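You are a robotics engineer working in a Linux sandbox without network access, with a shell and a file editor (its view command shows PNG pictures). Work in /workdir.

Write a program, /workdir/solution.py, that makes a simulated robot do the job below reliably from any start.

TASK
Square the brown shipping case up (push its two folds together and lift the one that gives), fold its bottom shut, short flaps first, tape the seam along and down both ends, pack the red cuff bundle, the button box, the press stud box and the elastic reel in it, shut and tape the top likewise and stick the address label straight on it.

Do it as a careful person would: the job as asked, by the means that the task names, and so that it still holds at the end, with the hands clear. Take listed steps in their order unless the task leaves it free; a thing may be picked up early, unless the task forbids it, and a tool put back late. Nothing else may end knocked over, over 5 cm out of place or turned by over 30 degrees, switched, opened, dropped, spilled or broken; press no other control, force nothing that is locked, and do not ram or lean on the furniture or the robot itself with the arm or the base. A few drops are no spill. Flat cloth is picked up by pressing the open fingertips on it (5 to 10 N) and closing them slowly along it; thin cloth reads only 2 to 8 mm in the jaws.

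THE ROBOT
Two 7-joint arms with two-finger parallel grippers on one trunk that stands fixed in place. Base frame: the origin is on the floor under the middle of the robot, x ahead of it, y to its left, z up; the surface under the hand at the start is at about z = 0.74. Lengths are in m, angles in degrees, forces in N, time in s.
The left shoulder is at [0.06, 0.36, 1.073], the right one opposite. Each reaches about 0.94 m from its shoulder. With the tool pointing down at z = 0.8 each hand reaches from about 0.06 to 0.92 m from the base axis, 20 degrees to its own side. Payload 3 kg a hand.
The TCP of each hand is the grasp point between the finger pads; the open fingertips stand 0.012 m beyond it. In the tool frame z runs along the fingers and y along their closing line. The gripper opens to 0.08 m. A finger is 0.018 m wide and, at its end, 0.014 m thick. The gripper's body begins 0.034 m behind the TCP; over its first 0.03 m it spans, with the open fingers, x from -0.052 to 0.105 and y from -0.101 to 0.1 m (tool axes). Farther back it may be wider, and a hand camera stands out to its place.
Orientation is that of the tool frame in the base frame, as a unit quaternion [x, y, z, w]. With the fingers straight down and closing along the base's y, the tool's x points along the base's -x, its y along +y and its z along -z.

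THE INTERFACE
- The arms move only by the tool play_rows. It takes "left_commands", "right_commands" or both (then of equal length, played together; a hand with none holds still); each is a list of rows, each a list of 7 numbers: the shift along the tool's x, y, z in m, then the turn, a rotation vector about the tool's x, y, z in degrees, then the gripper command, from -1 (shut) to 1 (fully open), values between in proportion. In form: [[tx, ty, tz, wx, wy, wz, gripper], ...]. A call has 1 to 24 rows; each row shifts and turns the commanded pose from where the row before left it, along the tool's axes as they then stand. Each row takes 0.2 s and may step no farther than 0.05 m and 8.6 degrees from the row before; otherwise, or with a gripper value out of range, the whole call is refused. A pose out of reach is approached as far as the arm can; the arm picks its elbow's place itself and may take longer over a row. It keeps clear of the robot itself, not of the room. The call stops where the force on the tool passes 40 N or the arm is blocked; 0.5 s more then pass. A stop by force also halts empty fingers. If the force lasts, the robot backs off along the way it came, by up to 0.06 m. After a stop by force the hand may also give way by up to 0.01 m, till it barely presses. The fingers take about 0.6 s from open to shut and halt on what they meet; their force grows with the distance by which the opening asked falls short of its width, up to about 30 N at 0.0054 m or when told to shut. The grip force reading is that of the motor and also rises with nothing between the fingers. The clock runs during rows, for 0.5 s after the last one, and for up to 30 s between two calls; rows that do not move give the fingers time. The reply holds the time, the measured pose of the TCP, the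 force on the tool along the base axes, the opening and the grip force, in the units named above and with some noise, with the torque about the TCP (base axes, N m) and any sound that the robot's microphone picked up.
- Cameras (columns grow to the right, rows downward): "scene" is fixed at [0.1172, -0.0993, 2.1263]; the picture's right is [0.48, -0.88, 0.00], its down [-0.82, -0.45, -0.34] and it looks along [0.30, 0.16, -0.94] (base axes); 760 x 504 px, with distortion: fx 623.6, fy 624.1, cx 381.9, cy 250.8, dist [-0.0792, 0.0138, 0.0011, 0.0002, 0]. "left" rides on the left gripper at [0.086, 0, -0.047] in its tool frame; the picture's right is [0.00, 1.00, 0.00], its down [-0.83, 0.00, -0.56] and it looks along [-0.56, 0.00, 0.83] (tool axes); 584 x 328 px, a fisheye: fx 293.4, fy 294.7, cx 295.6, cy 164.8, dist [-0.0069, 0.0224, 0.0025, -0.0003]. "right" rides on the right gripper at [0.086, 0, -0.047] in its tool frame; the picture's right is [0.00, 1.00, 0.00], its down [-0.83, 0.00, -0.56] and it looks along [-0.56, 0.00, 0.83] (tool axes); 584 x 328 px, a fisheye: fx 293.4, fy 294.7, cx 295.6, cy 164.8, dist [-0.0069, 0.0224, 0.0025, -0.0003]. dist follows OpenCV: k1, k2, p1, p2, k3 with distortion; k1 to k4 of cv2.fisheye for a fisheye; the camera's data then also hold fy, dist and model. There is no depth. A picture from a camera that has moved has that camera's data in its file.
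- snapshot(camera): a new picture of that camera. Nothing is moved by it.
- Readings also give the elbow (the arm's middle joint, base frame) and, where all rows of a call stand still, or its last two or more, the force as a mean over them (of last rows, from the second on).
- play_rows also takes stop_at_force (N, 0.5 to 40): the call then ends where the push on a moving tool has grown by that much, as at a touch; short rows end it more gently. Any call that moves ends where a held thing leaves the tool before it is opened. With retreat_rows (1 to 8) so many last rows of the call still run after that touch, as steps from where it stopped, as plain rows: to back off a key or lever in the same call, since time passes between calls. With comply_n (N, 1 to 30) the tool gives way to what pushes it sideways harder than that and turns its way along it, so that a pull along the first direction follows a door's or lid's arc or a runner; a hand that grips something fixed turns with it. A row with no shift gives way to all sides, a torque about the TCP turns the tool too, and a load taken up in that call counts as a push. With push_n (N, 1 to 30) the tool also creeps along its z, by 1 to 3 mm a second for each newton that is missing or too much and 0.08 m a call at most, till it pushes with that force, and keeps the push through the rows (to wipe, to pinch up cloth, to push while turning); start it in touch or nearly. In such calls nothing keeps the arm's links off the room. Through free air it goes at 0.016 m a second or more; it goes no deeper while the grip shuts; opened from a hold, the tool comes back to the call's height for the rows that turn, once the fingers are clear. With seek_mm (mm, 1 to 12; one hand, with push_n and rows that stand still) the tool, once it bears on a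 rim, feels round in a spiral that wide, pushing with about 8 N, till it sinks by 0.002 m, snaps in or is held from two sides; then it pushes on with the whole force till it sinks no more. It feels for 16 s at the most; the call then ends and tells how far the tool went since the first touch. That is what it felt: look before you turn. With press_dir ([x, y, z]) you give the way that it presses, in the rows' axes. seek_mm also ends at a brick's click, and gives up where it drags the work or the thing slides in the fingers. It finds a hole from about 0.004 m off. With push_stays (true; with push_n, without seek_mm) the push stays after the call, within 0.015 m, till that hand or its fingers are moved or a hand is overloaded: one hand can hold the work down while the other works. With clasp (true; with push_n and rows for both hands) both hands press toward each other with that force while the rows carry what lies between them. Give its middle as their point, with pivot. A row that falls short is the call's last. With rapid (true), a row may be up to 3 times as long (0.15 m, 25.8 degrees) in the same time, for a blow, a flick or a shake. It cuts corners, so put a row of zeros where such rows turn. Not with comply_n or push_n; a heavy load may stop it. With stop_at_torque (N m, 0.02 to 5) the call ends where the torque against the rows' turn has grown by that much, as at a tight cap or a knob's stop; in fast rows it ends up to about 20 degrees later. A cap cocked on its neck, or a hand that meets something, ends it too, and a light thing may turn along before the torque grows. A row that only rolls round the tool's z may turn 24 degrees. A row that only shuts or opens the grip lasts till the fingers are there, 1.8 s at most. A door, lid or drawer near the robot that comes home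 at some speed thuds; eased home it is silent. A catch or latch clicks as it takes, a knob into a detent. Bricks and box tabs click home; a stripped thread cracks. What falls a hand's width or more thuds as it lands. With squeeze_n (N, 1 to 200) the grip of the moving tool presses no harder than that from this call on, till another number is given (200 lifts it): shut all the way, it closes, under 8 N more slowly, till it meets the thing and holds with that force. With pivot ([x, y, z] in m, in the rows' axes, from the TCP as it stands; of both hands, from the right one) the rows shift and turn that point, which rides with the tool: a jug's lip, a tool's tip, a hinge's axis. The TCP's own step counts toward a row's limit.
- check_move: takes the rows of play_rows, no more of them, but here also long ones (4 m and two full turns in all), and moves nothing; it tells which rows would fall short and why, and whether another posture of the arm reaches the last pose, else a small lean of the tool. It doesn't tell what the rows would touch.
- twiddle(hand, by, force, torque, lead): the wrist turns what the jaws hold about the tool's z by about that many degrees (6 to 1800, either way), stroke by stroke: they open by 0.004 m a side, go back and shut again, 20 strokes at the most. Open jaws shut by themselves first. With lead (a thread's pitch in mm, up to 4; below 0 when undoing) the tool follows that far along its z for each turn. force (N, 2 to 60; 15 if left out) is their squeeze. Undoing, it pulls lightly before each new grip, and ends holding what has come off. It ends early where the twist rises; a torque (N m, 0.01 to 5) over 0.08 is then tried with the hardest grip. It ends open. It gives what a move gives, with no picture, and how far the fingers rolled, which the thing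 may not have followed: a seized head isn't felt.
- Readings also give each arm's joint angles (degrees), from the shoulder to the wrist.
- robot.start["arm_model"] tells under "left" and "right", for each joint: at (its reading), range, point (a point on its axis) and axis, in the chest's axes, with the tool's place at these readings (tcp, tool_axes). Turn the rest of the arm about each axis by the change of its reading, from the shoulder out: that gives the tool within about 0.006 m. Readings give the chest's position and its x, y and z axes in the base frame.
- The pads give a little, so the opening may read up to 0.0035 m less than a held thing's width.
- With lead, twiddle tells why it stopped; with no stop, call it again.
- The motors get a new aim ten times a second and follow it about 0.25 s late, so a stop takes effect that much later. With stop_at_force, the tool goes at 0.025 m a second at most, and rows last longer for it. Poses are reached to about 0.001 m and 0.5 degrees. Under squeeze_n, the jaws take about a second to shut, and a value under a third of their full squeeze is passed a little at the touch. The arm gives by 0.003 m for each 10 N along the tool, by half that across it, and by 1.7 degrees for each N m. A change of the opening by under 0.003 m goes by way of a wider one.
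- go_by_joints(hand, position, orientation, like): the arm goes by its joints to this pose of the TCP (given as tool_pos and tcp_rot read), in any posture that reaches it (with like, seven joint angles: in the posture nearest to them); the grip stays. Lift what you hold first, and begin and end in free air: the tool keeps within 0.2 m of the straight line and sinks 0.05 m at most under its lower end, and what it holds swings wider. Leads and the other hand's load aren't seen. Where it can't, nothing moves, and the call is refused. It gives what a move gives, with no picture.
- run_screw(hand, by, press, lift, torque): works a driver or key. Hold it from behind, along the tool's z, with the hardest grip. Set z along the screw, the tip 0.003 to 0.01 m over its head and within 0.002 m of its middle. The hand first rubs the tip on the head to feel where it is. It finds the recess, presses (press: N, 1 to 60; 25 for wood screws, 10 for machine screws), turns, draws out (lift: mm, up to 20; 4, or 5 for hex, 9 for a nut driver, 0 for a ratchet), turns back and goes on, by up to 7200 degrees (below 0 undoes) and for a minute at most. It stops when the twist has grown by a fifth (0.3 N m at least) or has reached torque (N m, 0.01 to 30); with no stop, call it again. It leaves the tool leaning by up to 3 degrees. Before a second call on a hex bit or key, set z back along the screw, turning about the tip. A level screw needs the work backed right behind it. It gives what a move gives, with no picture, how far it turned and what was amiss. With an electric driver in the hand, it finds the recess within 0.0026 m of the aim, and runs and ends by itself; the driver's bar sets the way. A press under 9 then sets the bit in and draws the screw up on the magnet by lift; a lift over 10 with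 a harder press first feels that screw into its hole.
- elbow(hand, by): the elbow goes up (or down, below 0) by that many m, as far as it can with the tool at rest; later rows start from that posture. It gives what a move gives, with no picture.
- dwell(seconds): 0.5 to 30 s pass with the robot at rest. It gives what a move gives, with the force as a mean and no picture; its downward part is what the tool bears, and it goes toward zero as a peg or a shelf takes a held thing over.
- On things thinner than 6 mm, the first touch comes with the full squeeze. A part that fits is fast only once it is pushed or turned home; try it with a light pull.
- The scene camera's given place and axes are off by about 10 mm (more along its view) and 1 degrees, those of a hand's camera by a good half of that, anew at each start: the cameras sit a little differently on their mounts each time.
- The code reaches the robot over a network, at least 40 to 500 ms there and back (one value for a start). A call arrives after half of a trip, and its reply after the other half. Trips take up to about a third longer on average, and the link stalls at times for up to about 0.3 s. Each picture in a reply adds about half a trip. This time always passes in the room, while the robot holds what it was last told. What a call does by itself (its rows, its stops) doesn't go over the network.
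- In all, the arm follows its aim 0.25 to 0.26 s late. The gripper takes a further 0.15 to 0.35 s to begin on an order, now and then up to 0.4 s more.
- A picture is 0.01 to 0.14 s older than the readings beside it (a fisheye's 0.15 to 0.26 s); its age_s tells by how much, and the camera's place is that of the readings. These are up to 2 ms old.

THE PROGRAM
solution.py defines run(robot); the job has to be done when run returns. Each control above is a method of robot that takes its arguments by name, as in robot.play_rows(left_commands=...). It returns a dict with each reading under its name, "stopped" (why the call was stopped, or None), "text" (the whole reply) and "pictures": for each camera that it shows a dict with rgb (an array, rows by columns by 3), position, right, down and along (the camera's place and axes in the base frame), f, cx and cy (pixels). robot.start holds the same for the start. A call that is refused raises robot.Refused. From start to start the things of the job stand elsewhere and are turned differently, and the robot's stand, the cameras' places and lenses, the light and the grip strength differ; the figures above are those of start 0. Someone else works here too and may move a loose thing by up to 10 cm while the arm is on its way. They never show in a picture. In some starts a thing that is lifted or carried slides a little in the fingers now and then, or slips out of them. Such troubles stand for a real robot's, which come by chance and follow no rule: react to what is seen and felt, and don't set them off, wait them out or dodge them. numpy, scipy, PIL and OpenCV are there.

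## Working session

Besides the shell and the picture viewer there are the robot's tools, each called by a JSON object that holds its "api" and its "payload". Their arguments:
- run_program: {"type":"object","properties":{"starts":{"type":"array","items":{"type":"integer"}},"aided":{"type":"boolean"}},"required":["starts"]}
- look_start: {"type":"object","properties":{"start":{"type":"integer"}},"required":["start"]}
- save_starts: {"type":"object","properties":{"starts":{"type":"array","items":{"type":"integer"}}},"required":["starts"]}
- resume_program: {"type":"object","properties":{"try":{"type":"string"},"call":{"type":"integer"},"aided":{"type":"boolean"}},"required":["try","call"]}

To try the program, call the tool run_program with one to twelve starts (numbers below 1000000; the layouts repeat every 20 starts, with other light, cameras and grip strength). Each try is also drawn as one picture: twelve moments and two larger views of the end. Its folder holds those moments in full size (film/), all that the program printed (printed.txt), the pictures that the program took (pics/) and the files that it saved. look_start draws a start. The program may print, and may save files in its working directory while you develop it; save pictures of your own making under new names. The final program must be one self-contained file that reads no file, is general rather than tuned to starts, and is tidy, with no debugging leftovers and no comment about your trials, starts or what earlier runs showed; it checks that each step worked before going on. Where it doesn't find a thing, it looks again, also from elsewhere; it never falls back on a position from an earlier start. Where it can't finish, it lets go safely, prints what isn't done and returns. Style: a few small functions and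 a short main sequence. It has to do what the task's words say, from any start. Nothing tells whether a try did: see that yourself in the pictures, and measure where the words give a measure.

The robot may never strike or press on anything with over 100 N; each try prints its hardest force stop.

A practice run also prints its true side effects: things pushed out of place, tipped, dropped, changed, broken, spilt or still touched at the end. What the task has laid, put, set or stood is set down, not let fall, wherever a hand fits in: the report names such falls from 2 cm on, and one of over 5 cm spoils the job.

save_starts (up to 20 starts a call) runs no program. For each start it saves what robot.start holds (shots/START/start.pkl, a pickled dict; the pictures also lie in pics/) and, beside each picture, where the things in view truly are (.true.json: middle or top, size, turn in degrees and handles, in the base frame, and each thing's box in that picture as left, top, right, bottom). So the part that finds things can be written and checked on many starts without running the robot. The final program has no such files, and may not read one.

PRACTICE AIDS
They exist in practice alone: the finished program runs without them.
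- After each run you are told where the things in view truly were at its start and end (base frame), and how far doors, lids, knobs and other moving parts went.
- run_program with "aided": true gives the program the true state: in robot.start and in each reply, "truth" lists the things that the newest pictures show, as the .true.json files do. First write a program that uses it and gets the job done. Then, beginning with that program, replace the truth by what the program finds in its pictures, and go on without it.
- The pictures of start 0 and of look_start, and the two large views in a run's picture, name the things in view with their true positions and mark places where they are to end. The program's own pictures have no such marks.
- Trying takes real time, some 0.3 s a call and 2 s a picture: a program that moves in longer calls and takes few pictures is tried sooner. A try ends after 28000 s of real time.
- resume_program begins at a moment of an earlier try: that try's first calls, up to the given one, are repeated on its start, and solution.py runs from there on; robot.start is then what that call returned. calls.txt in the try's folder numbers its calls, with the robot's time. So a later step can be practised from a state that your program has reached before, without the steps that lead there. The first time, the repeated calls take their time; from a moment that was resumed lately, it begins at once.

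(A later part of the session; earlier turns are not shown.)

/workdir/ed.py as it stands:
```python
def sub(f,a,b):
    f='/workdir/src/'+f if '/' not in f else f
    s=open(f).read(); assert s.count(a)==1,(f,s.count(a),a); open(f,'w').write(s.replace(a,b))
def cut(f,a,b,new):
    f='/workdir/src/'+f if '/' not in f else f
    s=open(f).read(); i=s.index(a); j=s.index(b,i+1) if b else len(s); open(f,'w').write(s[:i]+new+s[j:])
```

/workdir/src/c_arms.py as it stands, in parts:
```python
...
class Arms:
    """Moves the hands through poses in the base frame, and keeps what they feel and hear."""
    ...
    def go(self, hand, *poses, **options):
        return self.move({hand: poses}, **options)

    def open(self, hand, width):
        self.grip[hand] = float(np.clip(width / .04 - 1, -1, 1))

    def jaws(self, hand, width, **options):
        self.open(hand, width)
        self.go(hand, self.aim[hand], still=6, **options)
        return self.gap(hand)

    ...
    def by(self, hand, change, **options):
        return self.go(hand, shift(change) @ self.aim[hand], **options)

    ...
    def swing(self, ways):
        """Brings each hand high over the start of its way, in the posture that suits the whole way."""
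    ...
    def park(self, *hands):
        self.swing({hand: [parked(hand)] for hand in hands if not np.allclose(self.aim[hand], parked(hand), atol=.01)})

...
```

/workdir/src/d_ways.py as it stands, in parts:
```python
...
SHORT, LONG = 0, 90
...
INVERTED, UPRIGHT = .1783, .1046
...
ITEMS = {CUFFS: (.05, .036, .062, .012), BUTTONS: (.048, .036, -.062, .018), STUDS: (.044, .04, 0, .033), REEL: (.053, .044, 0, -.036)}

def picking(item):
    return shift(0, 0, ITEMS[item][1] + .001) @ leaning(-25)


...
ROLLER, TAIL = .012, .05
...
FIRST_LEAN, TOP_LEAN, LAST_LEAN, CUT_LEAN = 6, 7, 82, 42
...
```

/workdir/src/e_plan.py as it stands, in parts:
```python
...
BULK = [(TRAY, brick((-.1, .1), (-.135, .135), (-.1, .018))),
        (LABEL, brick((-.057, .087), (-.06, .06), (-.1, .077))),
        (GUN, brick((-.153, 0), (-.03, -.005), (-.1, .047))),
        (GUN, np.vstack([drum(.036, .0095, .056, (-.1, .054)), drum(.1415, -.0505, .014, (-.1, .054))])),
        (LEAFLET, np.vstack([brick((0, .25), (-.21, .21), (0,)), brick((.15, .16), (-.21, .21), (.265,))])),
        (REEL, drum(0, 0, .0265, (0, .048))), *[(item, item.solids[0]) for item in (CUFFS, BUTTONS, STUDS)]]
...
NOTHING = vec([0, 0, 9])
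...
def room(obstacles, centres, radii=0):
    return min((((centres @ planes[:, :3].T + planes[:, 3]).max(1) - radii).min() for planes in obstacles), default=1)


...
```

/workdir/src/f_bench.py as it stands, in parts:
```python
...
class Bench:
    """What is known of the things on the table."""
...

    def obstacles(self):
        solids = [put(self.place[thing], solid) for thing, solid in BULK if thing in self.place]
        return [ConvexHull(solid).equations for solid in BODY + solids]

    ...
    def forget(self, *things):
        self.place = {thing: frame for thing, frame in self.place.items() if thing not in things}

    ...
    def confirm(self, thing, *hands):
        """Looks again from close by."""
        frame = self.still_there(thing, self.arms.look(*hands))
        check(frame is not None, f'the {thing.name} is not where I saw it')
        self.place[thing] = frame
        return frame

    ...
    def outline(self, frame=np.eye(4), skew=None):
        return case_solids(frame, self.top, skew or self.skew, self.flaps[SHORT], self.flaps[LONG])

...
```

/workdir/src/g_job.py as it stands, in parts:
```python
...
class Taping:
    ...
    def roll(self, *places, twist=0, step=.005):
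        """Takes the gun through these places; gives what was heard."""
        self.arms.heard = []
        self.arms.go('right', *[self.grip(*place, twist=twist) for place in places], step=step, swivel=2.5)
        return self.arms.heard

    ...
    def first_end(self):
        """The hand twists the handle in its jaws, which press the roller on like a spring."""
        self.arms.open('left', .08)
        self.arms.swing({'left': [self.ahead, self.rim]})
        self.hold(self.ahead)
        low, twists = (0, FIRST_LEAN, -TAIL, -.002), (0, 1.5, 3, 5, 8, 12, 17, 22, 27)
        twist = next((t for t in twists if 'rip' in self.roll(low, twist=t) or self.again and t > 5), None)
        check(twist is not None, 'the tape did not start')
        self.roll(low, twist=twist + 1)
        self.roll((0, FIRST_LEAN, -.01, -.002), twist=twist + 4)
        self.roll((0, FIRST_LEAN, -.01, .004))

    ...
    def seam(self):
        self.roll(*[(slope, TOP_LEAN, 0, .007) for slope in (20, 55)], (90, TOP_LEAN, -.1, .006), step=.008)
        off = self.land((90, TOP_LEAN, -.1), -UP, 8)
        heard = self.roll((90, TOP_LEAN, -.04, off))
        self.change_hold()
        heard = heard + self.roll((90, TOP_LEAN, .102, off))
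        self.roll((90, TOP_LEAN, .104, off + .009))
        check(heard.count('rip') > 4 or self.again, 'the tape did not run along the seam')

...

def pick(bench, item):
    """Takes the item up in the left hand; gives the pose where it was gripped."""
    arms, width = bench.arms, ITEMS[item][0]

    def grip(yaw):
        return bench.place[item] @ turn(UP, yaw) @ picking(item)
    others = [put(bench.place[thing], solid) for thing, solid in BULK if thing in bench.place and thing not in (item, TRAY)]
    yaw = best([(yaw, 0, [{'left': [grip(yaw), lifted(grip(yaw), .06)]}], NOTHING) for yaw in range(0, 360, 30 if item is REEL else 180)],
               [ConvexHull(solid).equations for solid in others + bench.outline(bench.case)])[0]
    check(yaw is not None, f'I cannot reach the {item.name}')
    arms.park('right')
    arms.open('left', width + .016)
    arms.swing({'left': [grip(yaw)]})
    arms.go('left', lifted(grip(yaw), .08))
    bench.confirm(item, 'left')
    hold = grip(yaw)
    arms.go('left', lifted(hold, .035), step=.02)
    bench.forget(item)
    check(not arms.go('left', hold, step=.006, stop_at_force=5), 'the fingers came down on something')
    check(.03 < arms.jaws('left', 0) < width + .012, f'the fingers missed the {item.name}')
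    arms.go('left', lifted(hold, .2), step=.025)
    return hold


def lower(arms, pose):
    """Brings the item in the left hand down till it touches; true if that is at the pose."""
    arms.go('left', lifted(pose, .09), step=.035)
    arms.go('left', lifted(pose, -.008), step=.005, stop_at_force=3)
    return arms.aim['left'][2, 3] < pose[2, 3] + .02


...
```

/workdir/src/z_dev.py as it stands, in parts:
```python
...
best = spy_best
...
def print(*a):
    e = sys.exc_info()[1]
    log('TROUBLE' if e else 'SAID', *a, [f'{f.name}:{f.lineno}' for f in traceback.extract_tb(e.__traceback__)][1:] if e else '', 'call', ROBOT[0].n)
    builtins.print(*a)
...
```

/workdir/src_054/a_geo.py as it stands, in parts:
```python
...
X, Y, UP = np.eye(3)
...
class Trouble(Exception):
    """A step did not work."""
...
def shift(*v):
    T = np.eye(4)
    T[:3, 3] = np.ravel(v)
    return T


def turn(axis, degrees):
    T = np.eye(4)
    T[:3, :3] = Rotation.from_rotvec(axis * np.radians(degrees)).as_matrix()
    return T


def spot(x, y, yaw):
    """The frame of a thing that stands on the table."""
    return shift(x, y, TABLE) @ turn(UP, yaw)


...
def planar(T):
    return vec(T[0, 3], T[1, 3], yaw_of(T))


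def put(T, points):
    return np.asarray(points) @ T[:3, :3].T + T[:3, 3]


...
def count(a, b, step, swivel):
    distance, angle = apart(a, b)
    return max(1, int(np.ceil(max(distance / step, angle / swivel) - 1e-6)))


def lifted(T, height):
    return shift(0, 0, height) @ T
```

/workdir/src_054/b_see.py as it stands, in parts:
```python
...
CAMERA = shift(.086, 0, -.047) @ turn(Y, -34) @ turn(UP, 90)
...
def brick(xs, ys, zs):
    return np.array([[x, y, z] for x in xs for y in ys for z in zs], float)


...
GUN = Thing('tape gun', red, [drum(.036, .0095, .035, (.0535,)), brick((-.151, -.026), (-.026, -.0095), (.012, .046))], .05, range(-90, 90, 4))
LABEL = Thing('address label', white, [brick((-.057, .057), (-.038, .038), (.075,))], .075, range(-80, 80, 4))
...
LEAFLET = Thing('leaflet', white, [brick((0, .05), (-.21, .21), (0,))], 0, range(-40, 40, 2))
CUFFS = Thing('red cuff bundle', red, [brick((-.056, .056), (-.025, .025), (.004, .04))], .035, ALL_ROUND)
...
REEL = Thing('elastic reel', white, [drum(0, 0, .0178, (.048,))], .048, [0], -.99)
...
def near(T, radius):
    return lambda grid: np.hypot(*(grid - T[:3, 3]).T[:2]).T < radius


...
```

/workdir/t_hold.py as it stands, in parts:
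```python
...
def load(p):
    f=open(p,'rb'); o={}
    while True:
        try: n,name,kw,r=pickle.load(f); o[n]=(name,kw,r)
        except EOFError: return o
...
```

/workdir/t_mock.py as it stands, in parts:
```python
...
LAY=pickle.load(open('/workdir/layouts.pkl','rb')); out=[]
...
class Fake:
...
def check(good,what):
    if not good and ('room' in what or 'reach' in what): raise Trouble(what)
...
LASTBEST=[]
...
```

View /tmp/m.png

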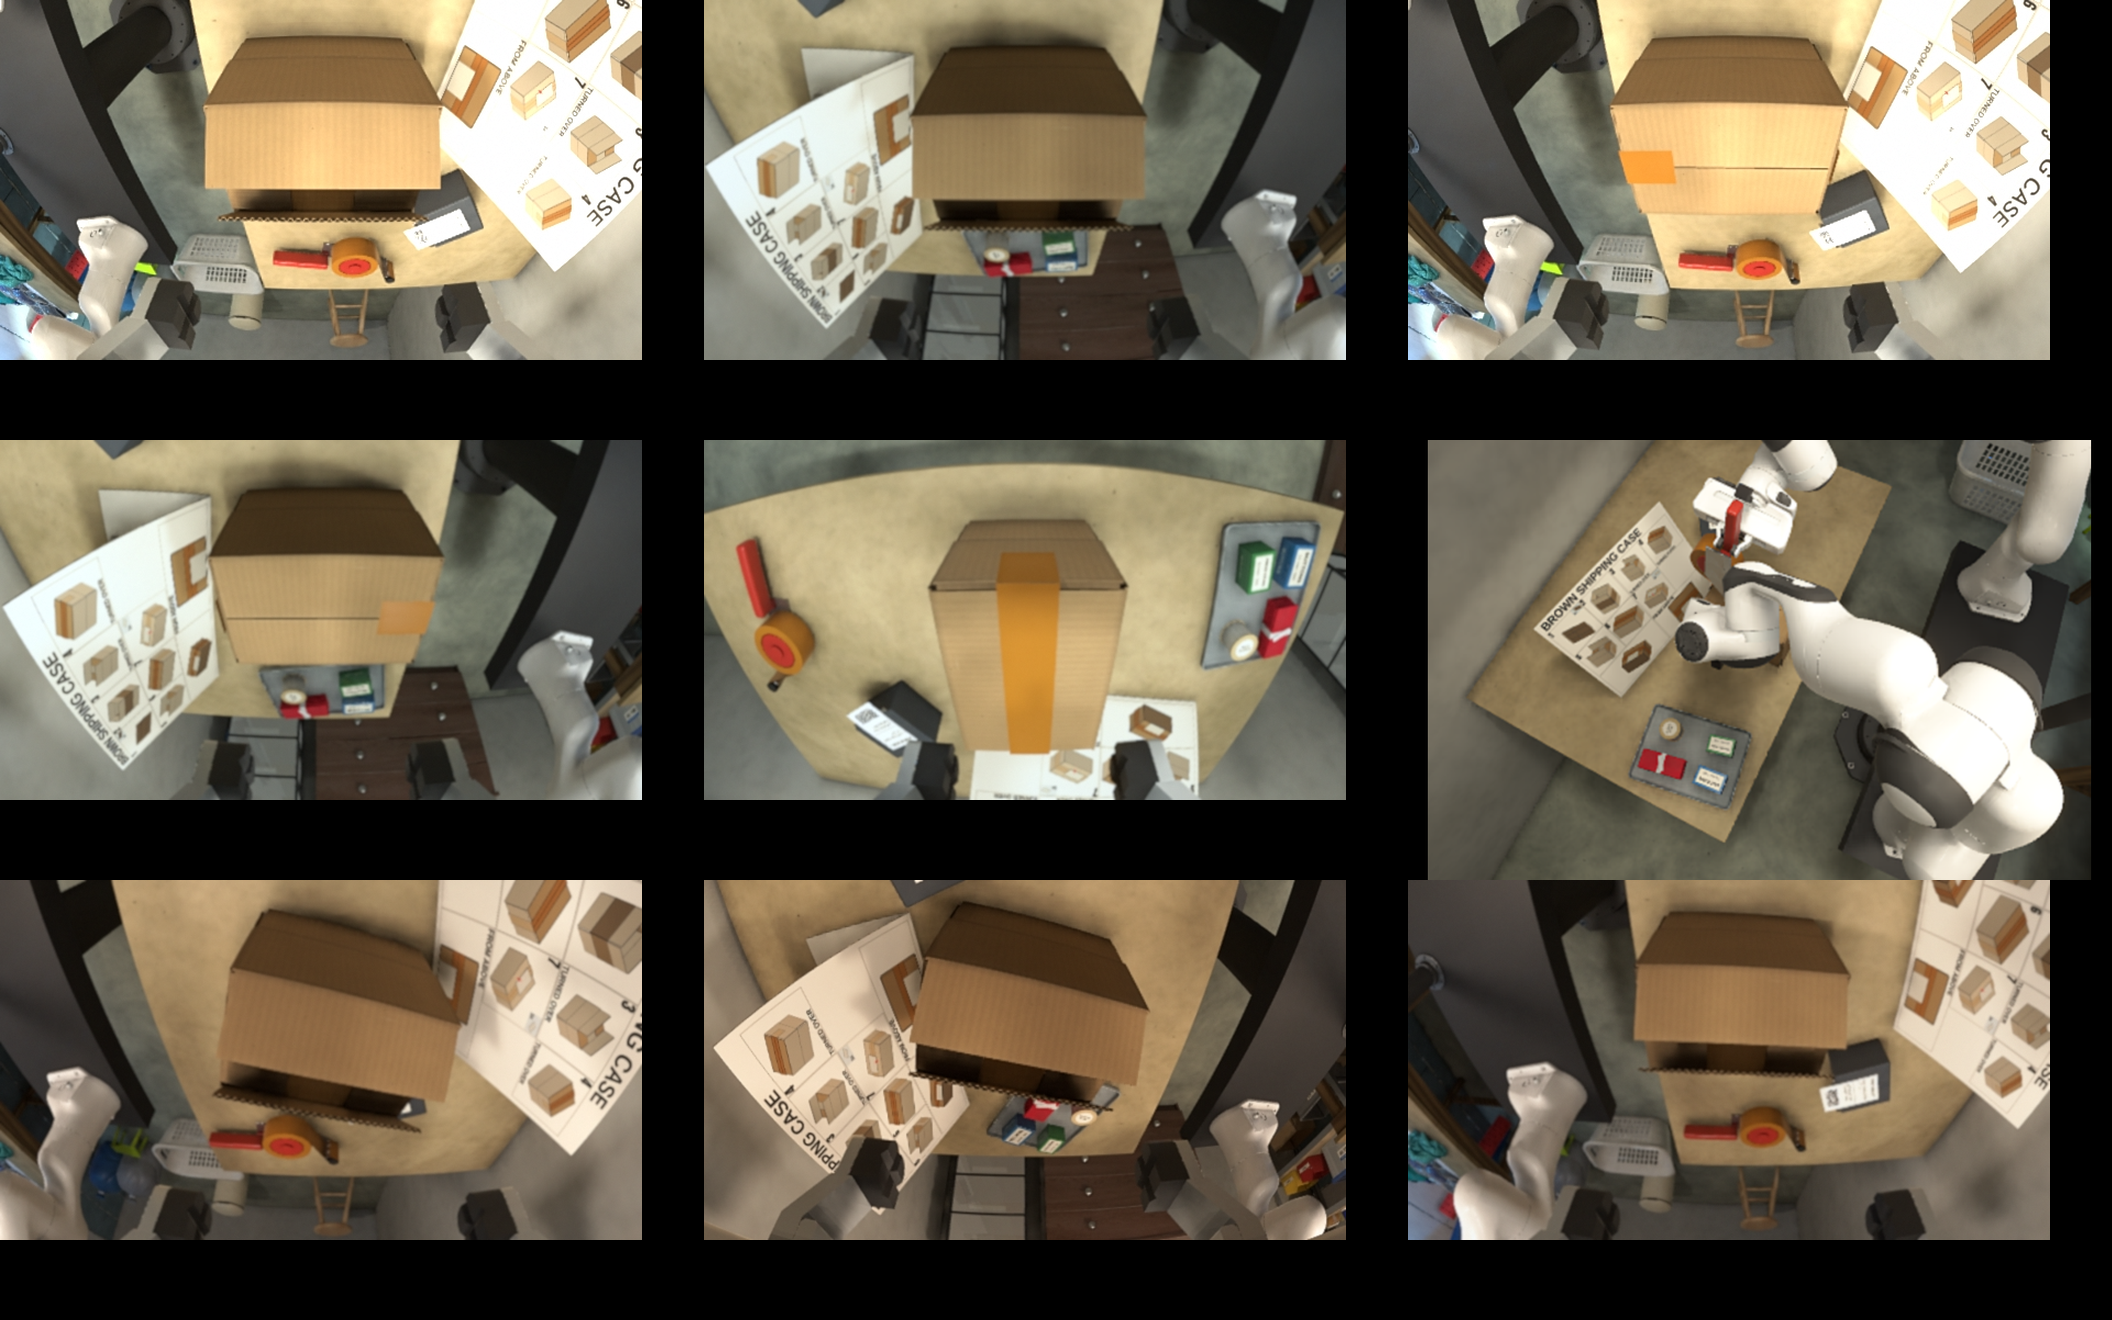

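```bash
cd /workdir; ./show 055_start132 14 80 190; grep -v "fit measure" runs/055_start125/log.txt | sed -n '/#5/,/#6/p' | cut -c1-150
```

```text
14 snap left ['survey:933'] 
15 snap right ['survey:933'] 
16 32s by_joints:533 l [.45 .52 1.14] F[ 1. -.1 . ] T.04 g.0796 m40
17 34s by_joints:533 r [ .604 -.049 1.109] F[.1 1.2 . ] T.05 g.0799 m58
18 36s slide_clear:1151 r [ .606 -.049 .884] F[-.3 -.4 .8] T.05 g.0799 m64
19 37s confirm:967 r [ .606 -.049 .882] F[ .5 -.3 -.1] T.03 g.0799 m64
20 snap right ['confirm:967'] 
21 38s slide_clear:1153 r [ .606 -.055 .782] F[.7 .6 .2] T.04 g.0799 m60
22 40s slide_clear:1154 r [ .607 -.055 .765] F[ . -.2 .6] T.06 g.0799 m58 touch@1
23 44s slide_clear:1155 r [.541 .017 .765] F[ 1.3 -2.6 7.8] T.12 g.0798 m60
24 45s slide_clear:1157 r [.539 .015 .962] F[ .2 -.3 -.7] T.05 g.0799 m61
25 46s slide_clear:1158 r [.539 .015 .962] F[ .1 -.2 -.7] T.04 g.0799 m62
26 snap right ['slide_clear:1158'] 
27 50s rise:526 r [.542 .016 1.105] F[-.8 .2 .6] T.02 g.0002 m63
28 53s by_joints:533 r [ .601 -.18 1.11 ] F[ .1 . -.3] T.05 g.0002 m64
29 55s by_joints:533 l [.478 .218 1.11 ] F[-.5 .2 .5] T.02 g.0796 m40
30 56s open_case:1176 l [.478 .217 .893] F[-.3 -.2 -1. ] T.02 g.0 m26 r [ .601 -.179 .892] F[-.2 .4 -.2] T.02 g.0002 m52
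31 57s confirm:967 l [.477 .217 .893] F[-.7 .6 1.1] T.01 g.0 m26 r [ .601 -.179 .893] F[.5 .1 . ] T.04 g.0002 m52
32 snap left ['confirm:967'] 
33 snap right ['confirm:967'] 
34 59s open_case:1178 l [.477 .221 .787] F[-.5 1.2 .6] T.04 g.0 m27 r [ .597 -.176 .787] F[-.3 .7 .3] T.04 g.0002 m53
35 61s open_case:1179 l [.478 .221 .756] F[-.7 . . ] T.02 g.0 m28 r [ .597 -.176 .756] F[ .2 -.3 -.1] T.05 g.0002 m54
36 62s open_case:1180 l [.481 .21 .755] F[ .1 -.5 1.5] T.01 g.0 m29
37 64s open_case:1181 r [ .592 -.159 .757] F[ .2 -.2 -.4] T.02 g.0002 m55 touch@9
38 66s work:1185 l [.481 .211 .756] F[-6.5 26.4 8.8] T.27 g.0 m30 r [ .592 -.16 .757] F[ 7.4 -23. 2.5] T.19 g.0002 m55
39 69s work:1185 l [.48 .212 .755] F[-3.2 1.4 -.4] T.11 g.0 m29 r [ .59 -.15 .808] F[ .4 -9.6 2.3] T.12 g.0002 m53
40 72s work:1185 l [.48 .213 .756] F[-.9 4.4 -.9] T.07 g.0 m29 r [ .581 -.123 .854] F[ 2. -5.6 2.1] T.06 g.0002 m52
41 73s work:1185 l [.48 .209 .756] F[-1.7 4. -1.5] T.05 g.0 m30 r [ .584 -.127 .853] F[ 1.1 -3.3 .2] T.04 g.0002 m53
42 74s work:1185 l [.48 .209 .757] F[-1.6 6.7 .9] T.33 g.0 m29 r [ .58 -.109 .87 ] F[ .4 -6.6 .4] T.06 g.0002 m53
43 81s wait:501 l [.481 .208 .757] F[-2.5 7.1 .9] T.32 g.0 m29 r [ .58 -.109 .87 ] F[ 1.3 -5.5 -.1] T.01 g.0002 m53
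44 85s work:1185 l [.477 .219 .756] F[-.1 .2 -.6] T.02 g.0 m28 r [ .597 -.167 .796] F[-.1 .4 -.2] T.01 g.0002 m53
45 86s open_case:1197 l [.476 .224 .926] F[-.7 .1 -.7] T.04 g.0 m26 r [ .602 -.181 .964] F[ 1. .4 -.5] T.06 g.0002 m53
46 88s look_at_folds:1163 l [.476 .224 .926] F[.1 .2 . ] T.02 g.0 m26 r [ .602 -.181 .964] F[ .2 -.2 . ] T.04 g.0002 m53
47 snap left ['look_at_folds:1163'] 
48 snap right ['look_at_folds:1163'] 
49 90s let_go:1115 l [.476 .227 .976] F[-.2 .3 .3] T.05 g.0 m28 r [ .601 -.181 1.014] F[ .1 . -.3] T.02 g.0002 m56
50 91s rise:526 l [.473 .227 1.11 ] F[ .4 -.5 .4] T.04 g.0 m39 r [ .601 -.182 1.11 ] F[ .6 -.7 -.1] T.03 g.0002 m64
51 94s by_joints:533 r [ .45 -.52 1.14] F[.3 .2 .2] T.01 g.0002 m40
52 95s by_joints:533 l [.45 .52 1.14] F[-.5 .5 -.6] T.05 g.0 m40
53 97s by_joints:533 r [ .452 -.22 1.194] F[.9 .6 .5] T.01 g.0002 m57
54 99s by_joints:533 l [.452 .22 1.194] F[ .1 -.7 . ] T.01 g.0 m57
55 100s survey:932 l [.452 .22 1.194] F[.1 .2 .5] T.04 g.0 m57 r [ .452 -.22 1.194] F[-.4 .6 -1. ] T.02 g.0002 m57
56 101s survey:933 l [.452 .22 1.194] F[-.3 .4 .1] T.01 g.0 m57 r [ .452 -.22 1.194] F[ .2 .2 -.1] T.05 g.0002 m57
57 snap left ['survey:933'] 
58 snap right ['survey:933'] 
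59 104s survey:932 l [.551 .322 1.201] F[ .4 -.2 -.3] T.03 g.0 m61 r [ .55 -.323 1.201] F[-.1 -.7 . ] T.05 g.0002 m61
60 105s survey:933 l [.551 .322 1.2 ] F[ .1 -.3 . ] T.02 g.0 m61 r [ .55 -.323 1.201] F[ 1. -.1 .3] T.05 g.0002 m61
61 snap left ['survey:933'] 
62 snap right ['survey:933'] 
63 108s survey:932 l [.674 .208 1.188] F[ .5 -.4 -.1] T.02 g.0 m59 r [ .676 -.208 1.187] F[.1 1. .6] T.03 g.0002 m59
64 109s survey:933 l [.674 .208 1.188] F[ .8 -.2 -1.2] T.00 g.0 m59 r [ .675 -.208 1.186] F[-.3 .2 .2] T.04 g.0002 m59
65 snap left ['survey:933'] 
66 snap right ['survey:933'] 
67 115s by_joints:533 l [.479 .225 1.11 ] F[-.1 -.2 .4] T.02 g.0 m40
68 117s by_joints:533 r [ .603 -.174 1.11 ] F[.3 .4 .7] T.03 g.0002 m65
69 119s open_case:1176 l [.48 .224 .893] F[.8 .2 .6] T.04 g.0 m25 r [ .604 -.172 .893] F[ .7 .4 -.4] T.01 g.0002 m52
70 121s confirm:967 l [.48 .224 .893] F[-.6 .4 .6] T.03 g.0 m25 r [ .604 -.174 .892] F[-.1 . .2] T.04 g.0002 m52
71 snap left ['confirm:967'] 
72 snap right ['confirm:967'] 
73 123s open_case:1178 l [.483 .22 .784] F[ .1 .5 -.5] T.05 g.0 m28 r [ .609 -.175 .788] F[ . .2 -.1] T.03 g.0002 m54
74 125s open_case:1179 l [.483 .222 .753] F[-.5 -.2 -.9] T.06 g.0 m29 r [ .608 -.175 .758] F[.1 .3 .4] T.02 g.0002 m56
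75 126s open_case:1180 l [.486 .21 .753] F[.1 .8 .4] T.03 g.0 m30
76 128s open_case:1181 r [ .605 -.158 .758] F[-.2 -.6 .4] T.06 g.0002 m56 touch@9
77 130s work:1185 l [.485 .209 .753] F[-9. 24.9 6.3] T.17 g.0 m31 r [ .604 -.158 .76 ] F[ 5.2 -21.9 7.5] T1.00 g.0002 m56
78 133s work:1185 l [.487 .207 .755] F[ . -1.2 .8] T.05 g.0 m31 r [ .598 -.144 .807] F[ .1 -.1 .1] T.02 g.0002 m54
79 136s work:1185 l [.486 .21 .755] F[-.5 1.1 -1.1] T.01 g.0 m30 r [ .591 -.123 .853] F[ .5 -1.6 .3] T.06 g.0002 m54
80 136s work:1185 l [.484 .213 .755] F[-.5 2. .2] T.03 g.0 m30 r [ .585 -.12 .853] F[ .9 -1.8 .2] T.07 g.0002 m52
#5 open the top (call 289, t 599)
  refit tray tint 0.89 [0.001  0.0001 0.    ]
  refit tape gun tint 0.98 [-0.003  -0.0021 -0.75  ]
  best of 732: [  0.506   -0.0934 -15.    ] -6 cpu 5
  best of 27: [  0.506   -0.0934 -15.    ] -6 cpu 0
  best of 27: [  0.496   -0.0934 -18.75  ] -4 cpu 0
  best of 27: [  0.496   -0.0934 -18.75  ] -4 cpu 0
  best of 16: ('right', 180, 180, 0) 16 cpu 0
    edges [90. -2.  1. -0.  0.] 0.56
    edges [90. -2.  1. -1.  0.] 0.56
  case [  0.4955  -0.0959 -18.75  ] skew 90 flaps -1 -0 moved 3  | 
    edges [ 91.   0.   0. -68. -64.] 0.51
    edges [ 91.   0.   0. -68. -63.] 0.51
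  case [  0.5002  -0.0889 -19.5   ] skew 91 flaps 0 -66 moved 8  | 
TROUBLE Trying to open the top: a flap slipped from under the fingers ['open_top:1334', 'spread:1298', 'hold_flaps:1285', 'check:26'] call 323
    edges [ 89. -61. -60. -73. -68.] 0.62
    edges [ 90. -60. -60. -25. -67.] 0.51
  case [  0.4965  -0.0879 -19.25  ] skew 89 flaps -60 -70 moved 4  | 
  refit tray tint 0.90 [0.0012 0.0001 0.125 ]
  refit tape gun tint 0.98 [-0.0032 -0.0028 -0.75  ]
  best of 732: [  0.4965  -0.0879 -19.25  ] -1 cpu 3
  best of 27: [  0.4965  -0.0879 -19.25  ] -1 cpu 0
  best of 27: [  0.4965  -0.0879 -19.25  ] -1 cpu 0
  best of 27: [  0.4965  -0.0879 -19.25  ] -1 cpu 0
    edges [ 90. -60. -59. -72. -67.] 0.62
    edges [ 89. -58. -57. -66. -69.] 0.19
  case [  0.4957  -0.0879 -19.375 ] skew 90 flaps -59 -69 moved 1  | 
    edges [ 90. -58. -61. -68. -65.] 0.53
    edges [ 90. -57. -60. -69. -65.] 0.54
  case [  0.4954  -0.0879 -19.625 ] skew 90 flaps -59 -67 moved 0  | 
    edges [ 90. -64. -63. -72. -70.] 0.62
    edges [ 90. -64. -63. -72. -70.] 0.62
  case [  0.4952  -0.0879 -19.625 ] skew 90 flaps -64 -71 moved 0  | 
#6 pack the red cuff bundle (call 364, t 775)
```

```bash
cd /workdir && cat > /tmp/f.py <<'E'
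import json,numpy as np,cv2,glob
exec(open('src/a_geo.py').read()+open('src/b_see.py').read())
J=json.load(open('runs/055_start127/pics/392_left.json'))
K=np.array([[J['f'],0,J['cx']],[0,J['fy'],J['cy']],[0,0,1]]); D=np.array(J['dist'],float)
P=np.array([[228,408],[205,462],[128,523],[675,417],[697,477],[755,523],[300,420],[610,425]])/1.6
U=cv2.fisheye.undistortPoints(P[None].astype(float),K,D)[0]
for u in U:
    d=CAMERA[:3,:3]@np.r_[u,1]; o=CAMERA[:3,3]
    print([np.round(o+d*(x-o[0])/d[0],4) for x in (.009,)])
E
python /tmp/f.py
```

```text
[array([ 0.009 , -0.0541,  0.0105])]
[array([ 0.009 , -0.0541, -0.0041])]
[array([ 0.009 , -0.0661, -0.0213])]
[array([0.009 , 0.0428, 0.0093])]
[array([ 0.009 ,  0.0431, -0.0059])]
[array([ 0.009,  0.052, -0.018])]
[array([ 0.009 , -0.036 ,  0.0092])]
[array([0.009 , 0.0279, 0.0086])]
```

```bash
cd /workdir && grep -h "heard:.*snap" runs/05[345]_*/trace.txt | awk '{print $3}' | sed 's/:[0-9]*//g' | sort | uniq -c; grep -h "heard:" runs/05[345]_*/trace.txt | sed 's/.*heard: //' | tr ',' '\n' | sed 's/^ //' | sort | uniq -c;  grep "heard:.*\(thud\|click\|crack\|knock\)" runs/05[345]_*/trace.txt | cut -c1-200 | head -30
```

```text
     10 last_end<tape_seam
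      1 put_gun_back<tape_seam
     70 roll<last_end
      1 roll<seam
    736 rip
     82 snap
      1 thud stopped in row 7 (right hand): the held thing left the tool; the commanded pose is now the measured one
runs/055_start133/trace.txt:250 516s put_gun_back:1391<tape_seam:1433 r [ 0.631 -0.374  0.855] F[ 0.7  1.2 -2.6] T0.07 g0.0003 m47 heard: thud stopped in row 7 (right hand): the held thing left the to
```

```bash
cd /workdir && cp -r src src_055 && python - <<'E'
from ed import *
cut('g_job.py','def pick(bench, item):','def lower(arms, pose):','''def choose_grip(bench, item):
    """The grip in the item's frame: on its middle, or a little aside or toward one end if a neighbour is too near."""
    width, _, along, _ = ITEMS[item]
    neighbours = bench.obstacles([other for other in ITEMS if other is not item])

    def option(yaw, ahead, aside):
        grip = turn(UP, yaw) @ shift(ahead, aside, 0) @ picking(item)
        pose = bench.place[item] @ grip
        cramp = max(0, .001 - room(neighbours, put(pose, fingers(width + .016))))
        return grip, 2000 * cramp + 200 * np.hypot(ahead, aside), [{'left': [pose, lifted(pose, .06)]}], NOTHING
    choices = itertools.product(range(0, 360, 30 if item is REEL else 180), (0, .022) if along else (0,), (0, .004, -.004))
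    case = [ConvexHull(solid).equations for solid in bench.outline(bench.case)]
    grip = best([option(*choice) for choice in choices], case + bench.obstacles((GUN, LABEL, LEAFLET)))[0]
    check(grip is not None, f'I cannot reach the {item.name}')
    return grip


def pick(bench, item):
    """Takes the item up in the left hand; gives the pose where it was gripped."""
    arms, width, grip = bench.arms, ITEMS[item][0], choose_grip(bench, item)
    arms.park('right')
    arms.open('left', width + .016)
    arms.swing({'left': [bench.place[item] @ grip]})
    arms.go('left', lifted(bench.place[item] @ grip, .08))
    hold = bench.confirm(item, 'left') @ grip
    arms.go('left', lifted(hold, .035), step=.02)
    bench.forget(item)
    if arms.go('left', hold, step=.006, stop_at_force=5):
        bench.forget(*ITEMS)
        arms.by('left', -.0015 * UP)
        arms.jaws('left', .08)  # draws a neighbour aside
        raise Trouble('the fingers came down on something')
    check(.03 < arms.jaws('left', 0) < width + .012, f'the fingers missed the {item.name}')
    arms.go('left', lifted(hold, .2), step=.025)
    return hold


''')
sub('f_bench.py','''    def obstacles(self):
        solids = [put(self.place[thing], solid) for thing, solid in BULK if thing in self.place]
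''','''    def obstacles(self, among=None):
        solids = [put(self.place[thing], solid) for thing, solid in BULK if thing in self.place and thing in (among or self.place)]
''')
sub('d_ways.py','''def picking(item):''','''def fingers(opening):
    """Points on the fingertips, and on the fingers' backs where these grow thicker."""
    return np.vstack([brick((-.009, 0, .009), (-opening / 2 - thick, opening / 2 + thick), (z,))
                      for thick, z in ((0, .012), (.015, .012), (.015, -.005), (.02, -.012), (.026, -.02))])


def picking(item):''')
sub('g_job.py','''twists = (0, FIRST_LEAN, -TAIL, -.002), (0, 1.5, 3, 5, 8, 12, 17, 22, 27)
        twist = next((t for t in twists if 'rip' in self.roll(low, twist=t) or self.again and t > 5), None)
        check(twist is not None, 'the tape did not start')
''','''twists = (0, FIRST_LEAN, -TAIL, -.002), (0, 1.5, 3, 5, 8, 12)
        twist = next((t for t in twists if 'rip' in self.roll(low, twist=t) or self.again and t > 5), None)
        if twist is None:
            self.roll((0, FIRST_LEAN, -TAIL, .02))
            raise Trouble('the tape did not start')
''')
sub('g_job.py',"check(heard.count('rip') > 4 or self.again,","check(heard.count('rip') > 4 and 'snap' not in heard or self.again,")
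E
sed -n '/^def choose_grip/,/^def lower/p' src/g_job.py | head -5; cat ed.py
```

```text
def choose_grip(bench, item):
    """The grip in the item's frame: on its middle, or a little aside or toward one end if a neighbour is too near."""
    width, _, along, _ = ITEMS[item]
    neighbours = bench.obstacles([other for other in ITEMS if other is not item])

def sub(f,a,b):
    f='/workdir/src/'+f if '/' not in f else f
    s=open(f).read(); assert s.count(a)==1,(f,s.count(a),a); open(f,'w').write(s.replace(a,b))
def cut(f,a,b,new):
    f='/workdir/src/'+f if '/' not in f else f
    s=open(f).read(); i=s.index(a); j=s.index(b,i+1) if b else len(s); open(f,'w').write(s[:i]+new+s[j:])
```

```bash
cd /workdir && grep -h "  case \[" runs/05[345]_*/log.txt | sed 's/.*moved //' | awk '{print $1}' | sort -n | tail -12 | tr '\n' ' '; ./mock '(0,7,12,13)' | cut -c1-900; cat > /tmp/g.py <<'E'
import sys,glob,pickle
sys.argv=['x','[]']
exec(open('t_mock.py').read())
F,e=LAY[7]; b=BENCH=Bench(Arms(Fake())); b.edge=e; b.place={t:F[t.name] for t in b.sought}; b.case=spot(.518,-.208,-35); b.top=UPRIGHT; b.flaps={SHORT:-60,LONG:-70}; b.skew=90
for k in range(20):
    F,e=LAY[k]; b.place={t:F[t.name] for t in b.sought}; b.case=spot(.5,-.9,0); o=[]
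    for it in ITEMS:
        g=choose_grip(b,it); o.append(np.round(g[:2,3]*1000).tolist()); del b.place[it]
    print(k,o)
F,e=LAY[7]; b.place={t:F[t.name] for t in b.sought}
b.place[CUFFS]=spot(.592,.122,-11); g=choose_grip(b,CUFFS); print(planar(g),LASTBEST[1]); print([round(o[1],1) for o in LASTBEST[2]])
E
python /tmp/g.py
```

```text
17 17 17 17 17 18 19 19 20 20 22 148 0 | rais (0.47,-0.01,-86)9 (0.47,-0.01,-86)16 (0.55,-0.03,-105)13 (0.55,-0.03,-105)16 | fold (0.59,0.00,60)11 | tape (0.61,0.06,-180)8 | turn (0.55,-0.08,0)10 | open (0.55,-0.04,-30)8 | tape (0.61,0.06,-180)10 | labe (0.59,0.08,15)11 t 1155 calls 449
7 | rais (0.50,-0.23,-105)6 (0.50,-0.23,-105)16 (0.62,-0.18,-105)4 (0.63,-0.23,-105)5 | squa CASE roll abel 9 CASE roll flet 11 CASE sweep tray 23 | fold (0.60,-0.17,-30)10 | tape (0.67,-0.17,173)-23 <load/flet:0 ease0r:1 ease1r:2> CASE alls abel 10 CASE alls flet -5 [r1 take_gun] NEAR r body -5 roll:1456 | turn (0.56,-0.29,-15)10 CASE alls abel -1 CASE alls flet -5 | open (0.52,-0.22,-34)2 <h2/abel:7 ease0r:8 h3/abel:8> | tape (0.66,-0.20,176)-18 <load/flet:2 h0/body:2 h1/body:2> CASE alls abel -1 CASE alls flet 2 [r3 take_gun] NEAR r body -4 roll:1456 | labe (0.54,-0.15,15)9 CASE alls abel 3 CASE alls flet 2 t 1165 calls 449
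12 | rais (0.52,0.09,-75)7 (0.52,0.09,-75)16 (0.52,0.09,-75)16 (0.52,0.06,-90)11 | fold (0.56,0.06,30)10 | tape (0.60,0.06,-180)8 | turn (0.60,0.06,0)16 | open (0.60,0.10,45)11 | tape (0.60,0.10,-180)11 | labe (0.60,0.10,15)12 t 1134 calls 440
13 | rais (0.57,-0.02,-105)1 <> (0.57,-0.02,-105)10 (0.57,-0.04,-105)14 (0.61,-0.06,-105)12 | fold (0.61,-0.02,45)11 | tape (0.61,0.06,-180)7 | turn (0.61,-0.10,-15)8 | open (0.61,-0.06,-45)7 | tape (0.69,-0.02,165)8 | labe (0.61,0.02,15)10 t 1159 calls 450
0 [[0.0, 0.0], [0.0, 0.0], [0.0, 0.0], [0.0, 0.0]]
1 [[0.0, 0.0], [0.0, 0.0], [0.0, 0.0], [0.0, 0.0]]
2 [[0.0, 0.0], [0.0, 0.0], [0.0, 0.0], [0.0, 0.0]]
3 [[0.0, 0.0], [0.0, 0.0], [0.0, 0.0], [0.0, 0.0]]
4 [[0.0, 0.0], [0.0, 0.0], [0.0, 0.0], [0.0, 0.0]]
5 [[0.0, 0.0], [0.0, 0.0], [0.0, 0.0], [0.0, 0.0]]
6 [[0.0, 0.0], [0.0, 0.0], [0.0, 0.0], [0.0, 0.0]]
7 [[0.0, 0.0], [0.0, 0.0], [0.0, 0.0], [0.0, 0.0]]
8 [[0.0, 0.0], [0.0, 0.0], [0.0, 0.0], [0.0, 0.0]]
9 [[0.0, 0.0], [0.0, 0.0], [0.0, 0.0], [0.0, 0.0]]
10 [[0.0, 0.0], [0.0, 0.0], [0.0, 0.0], [0.0, 0.0]]
11 [[0.0, 0.0], [0.0, 0.0], [0.0, 0.0], [0.0, 0.0]]
12 [[0.0, 0.0], [0.0, 0.0], [0.0, 0.0], [0.0, 0.0]]
13 [[0.0, 0.0], [0.0, 0.0], [0.0, 0.0], [0.0, 0.0]]
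14 [[0.0, 0.0], [0.0, 0.0], [0.0, 0.0], [0.0, 0.0]]
15 [[0.0, 0.0], [0.0, 0.0], [0.0, 0.0], [0.0, 0.0]]
16 [[0.0, 0.0], [0.0, 0.0], [0.0, 0.0], [0.0, 0.0]]
17 [[0.0, 0.0], [-0.0, -4.0], [0.0, 0.0], [0.0, 0.0]]
18 [[0.0, 0.0], [0.0, 0.0], [0.0, 0.0], [0.0, 0.0]]
19 [[0.0, 0.0], [0.0, 0.0], [0.0, 0.0], [0.0, 0.0]]
[0. 0. 0.] 15.203656498953709
[np.float64(0.8), np.float64(0.8), np.float64(7.9), np.float64(14.5), np.float64(7.0), np.float64(22.5), np.float64(8.6), np.float64(10.7), np.float64(3.2), np.float64(4.4), np.float64(4.5), np.float64(4.5)]
```

```bash
cd /workdir && ./mk
```

```text
1830 lines
```

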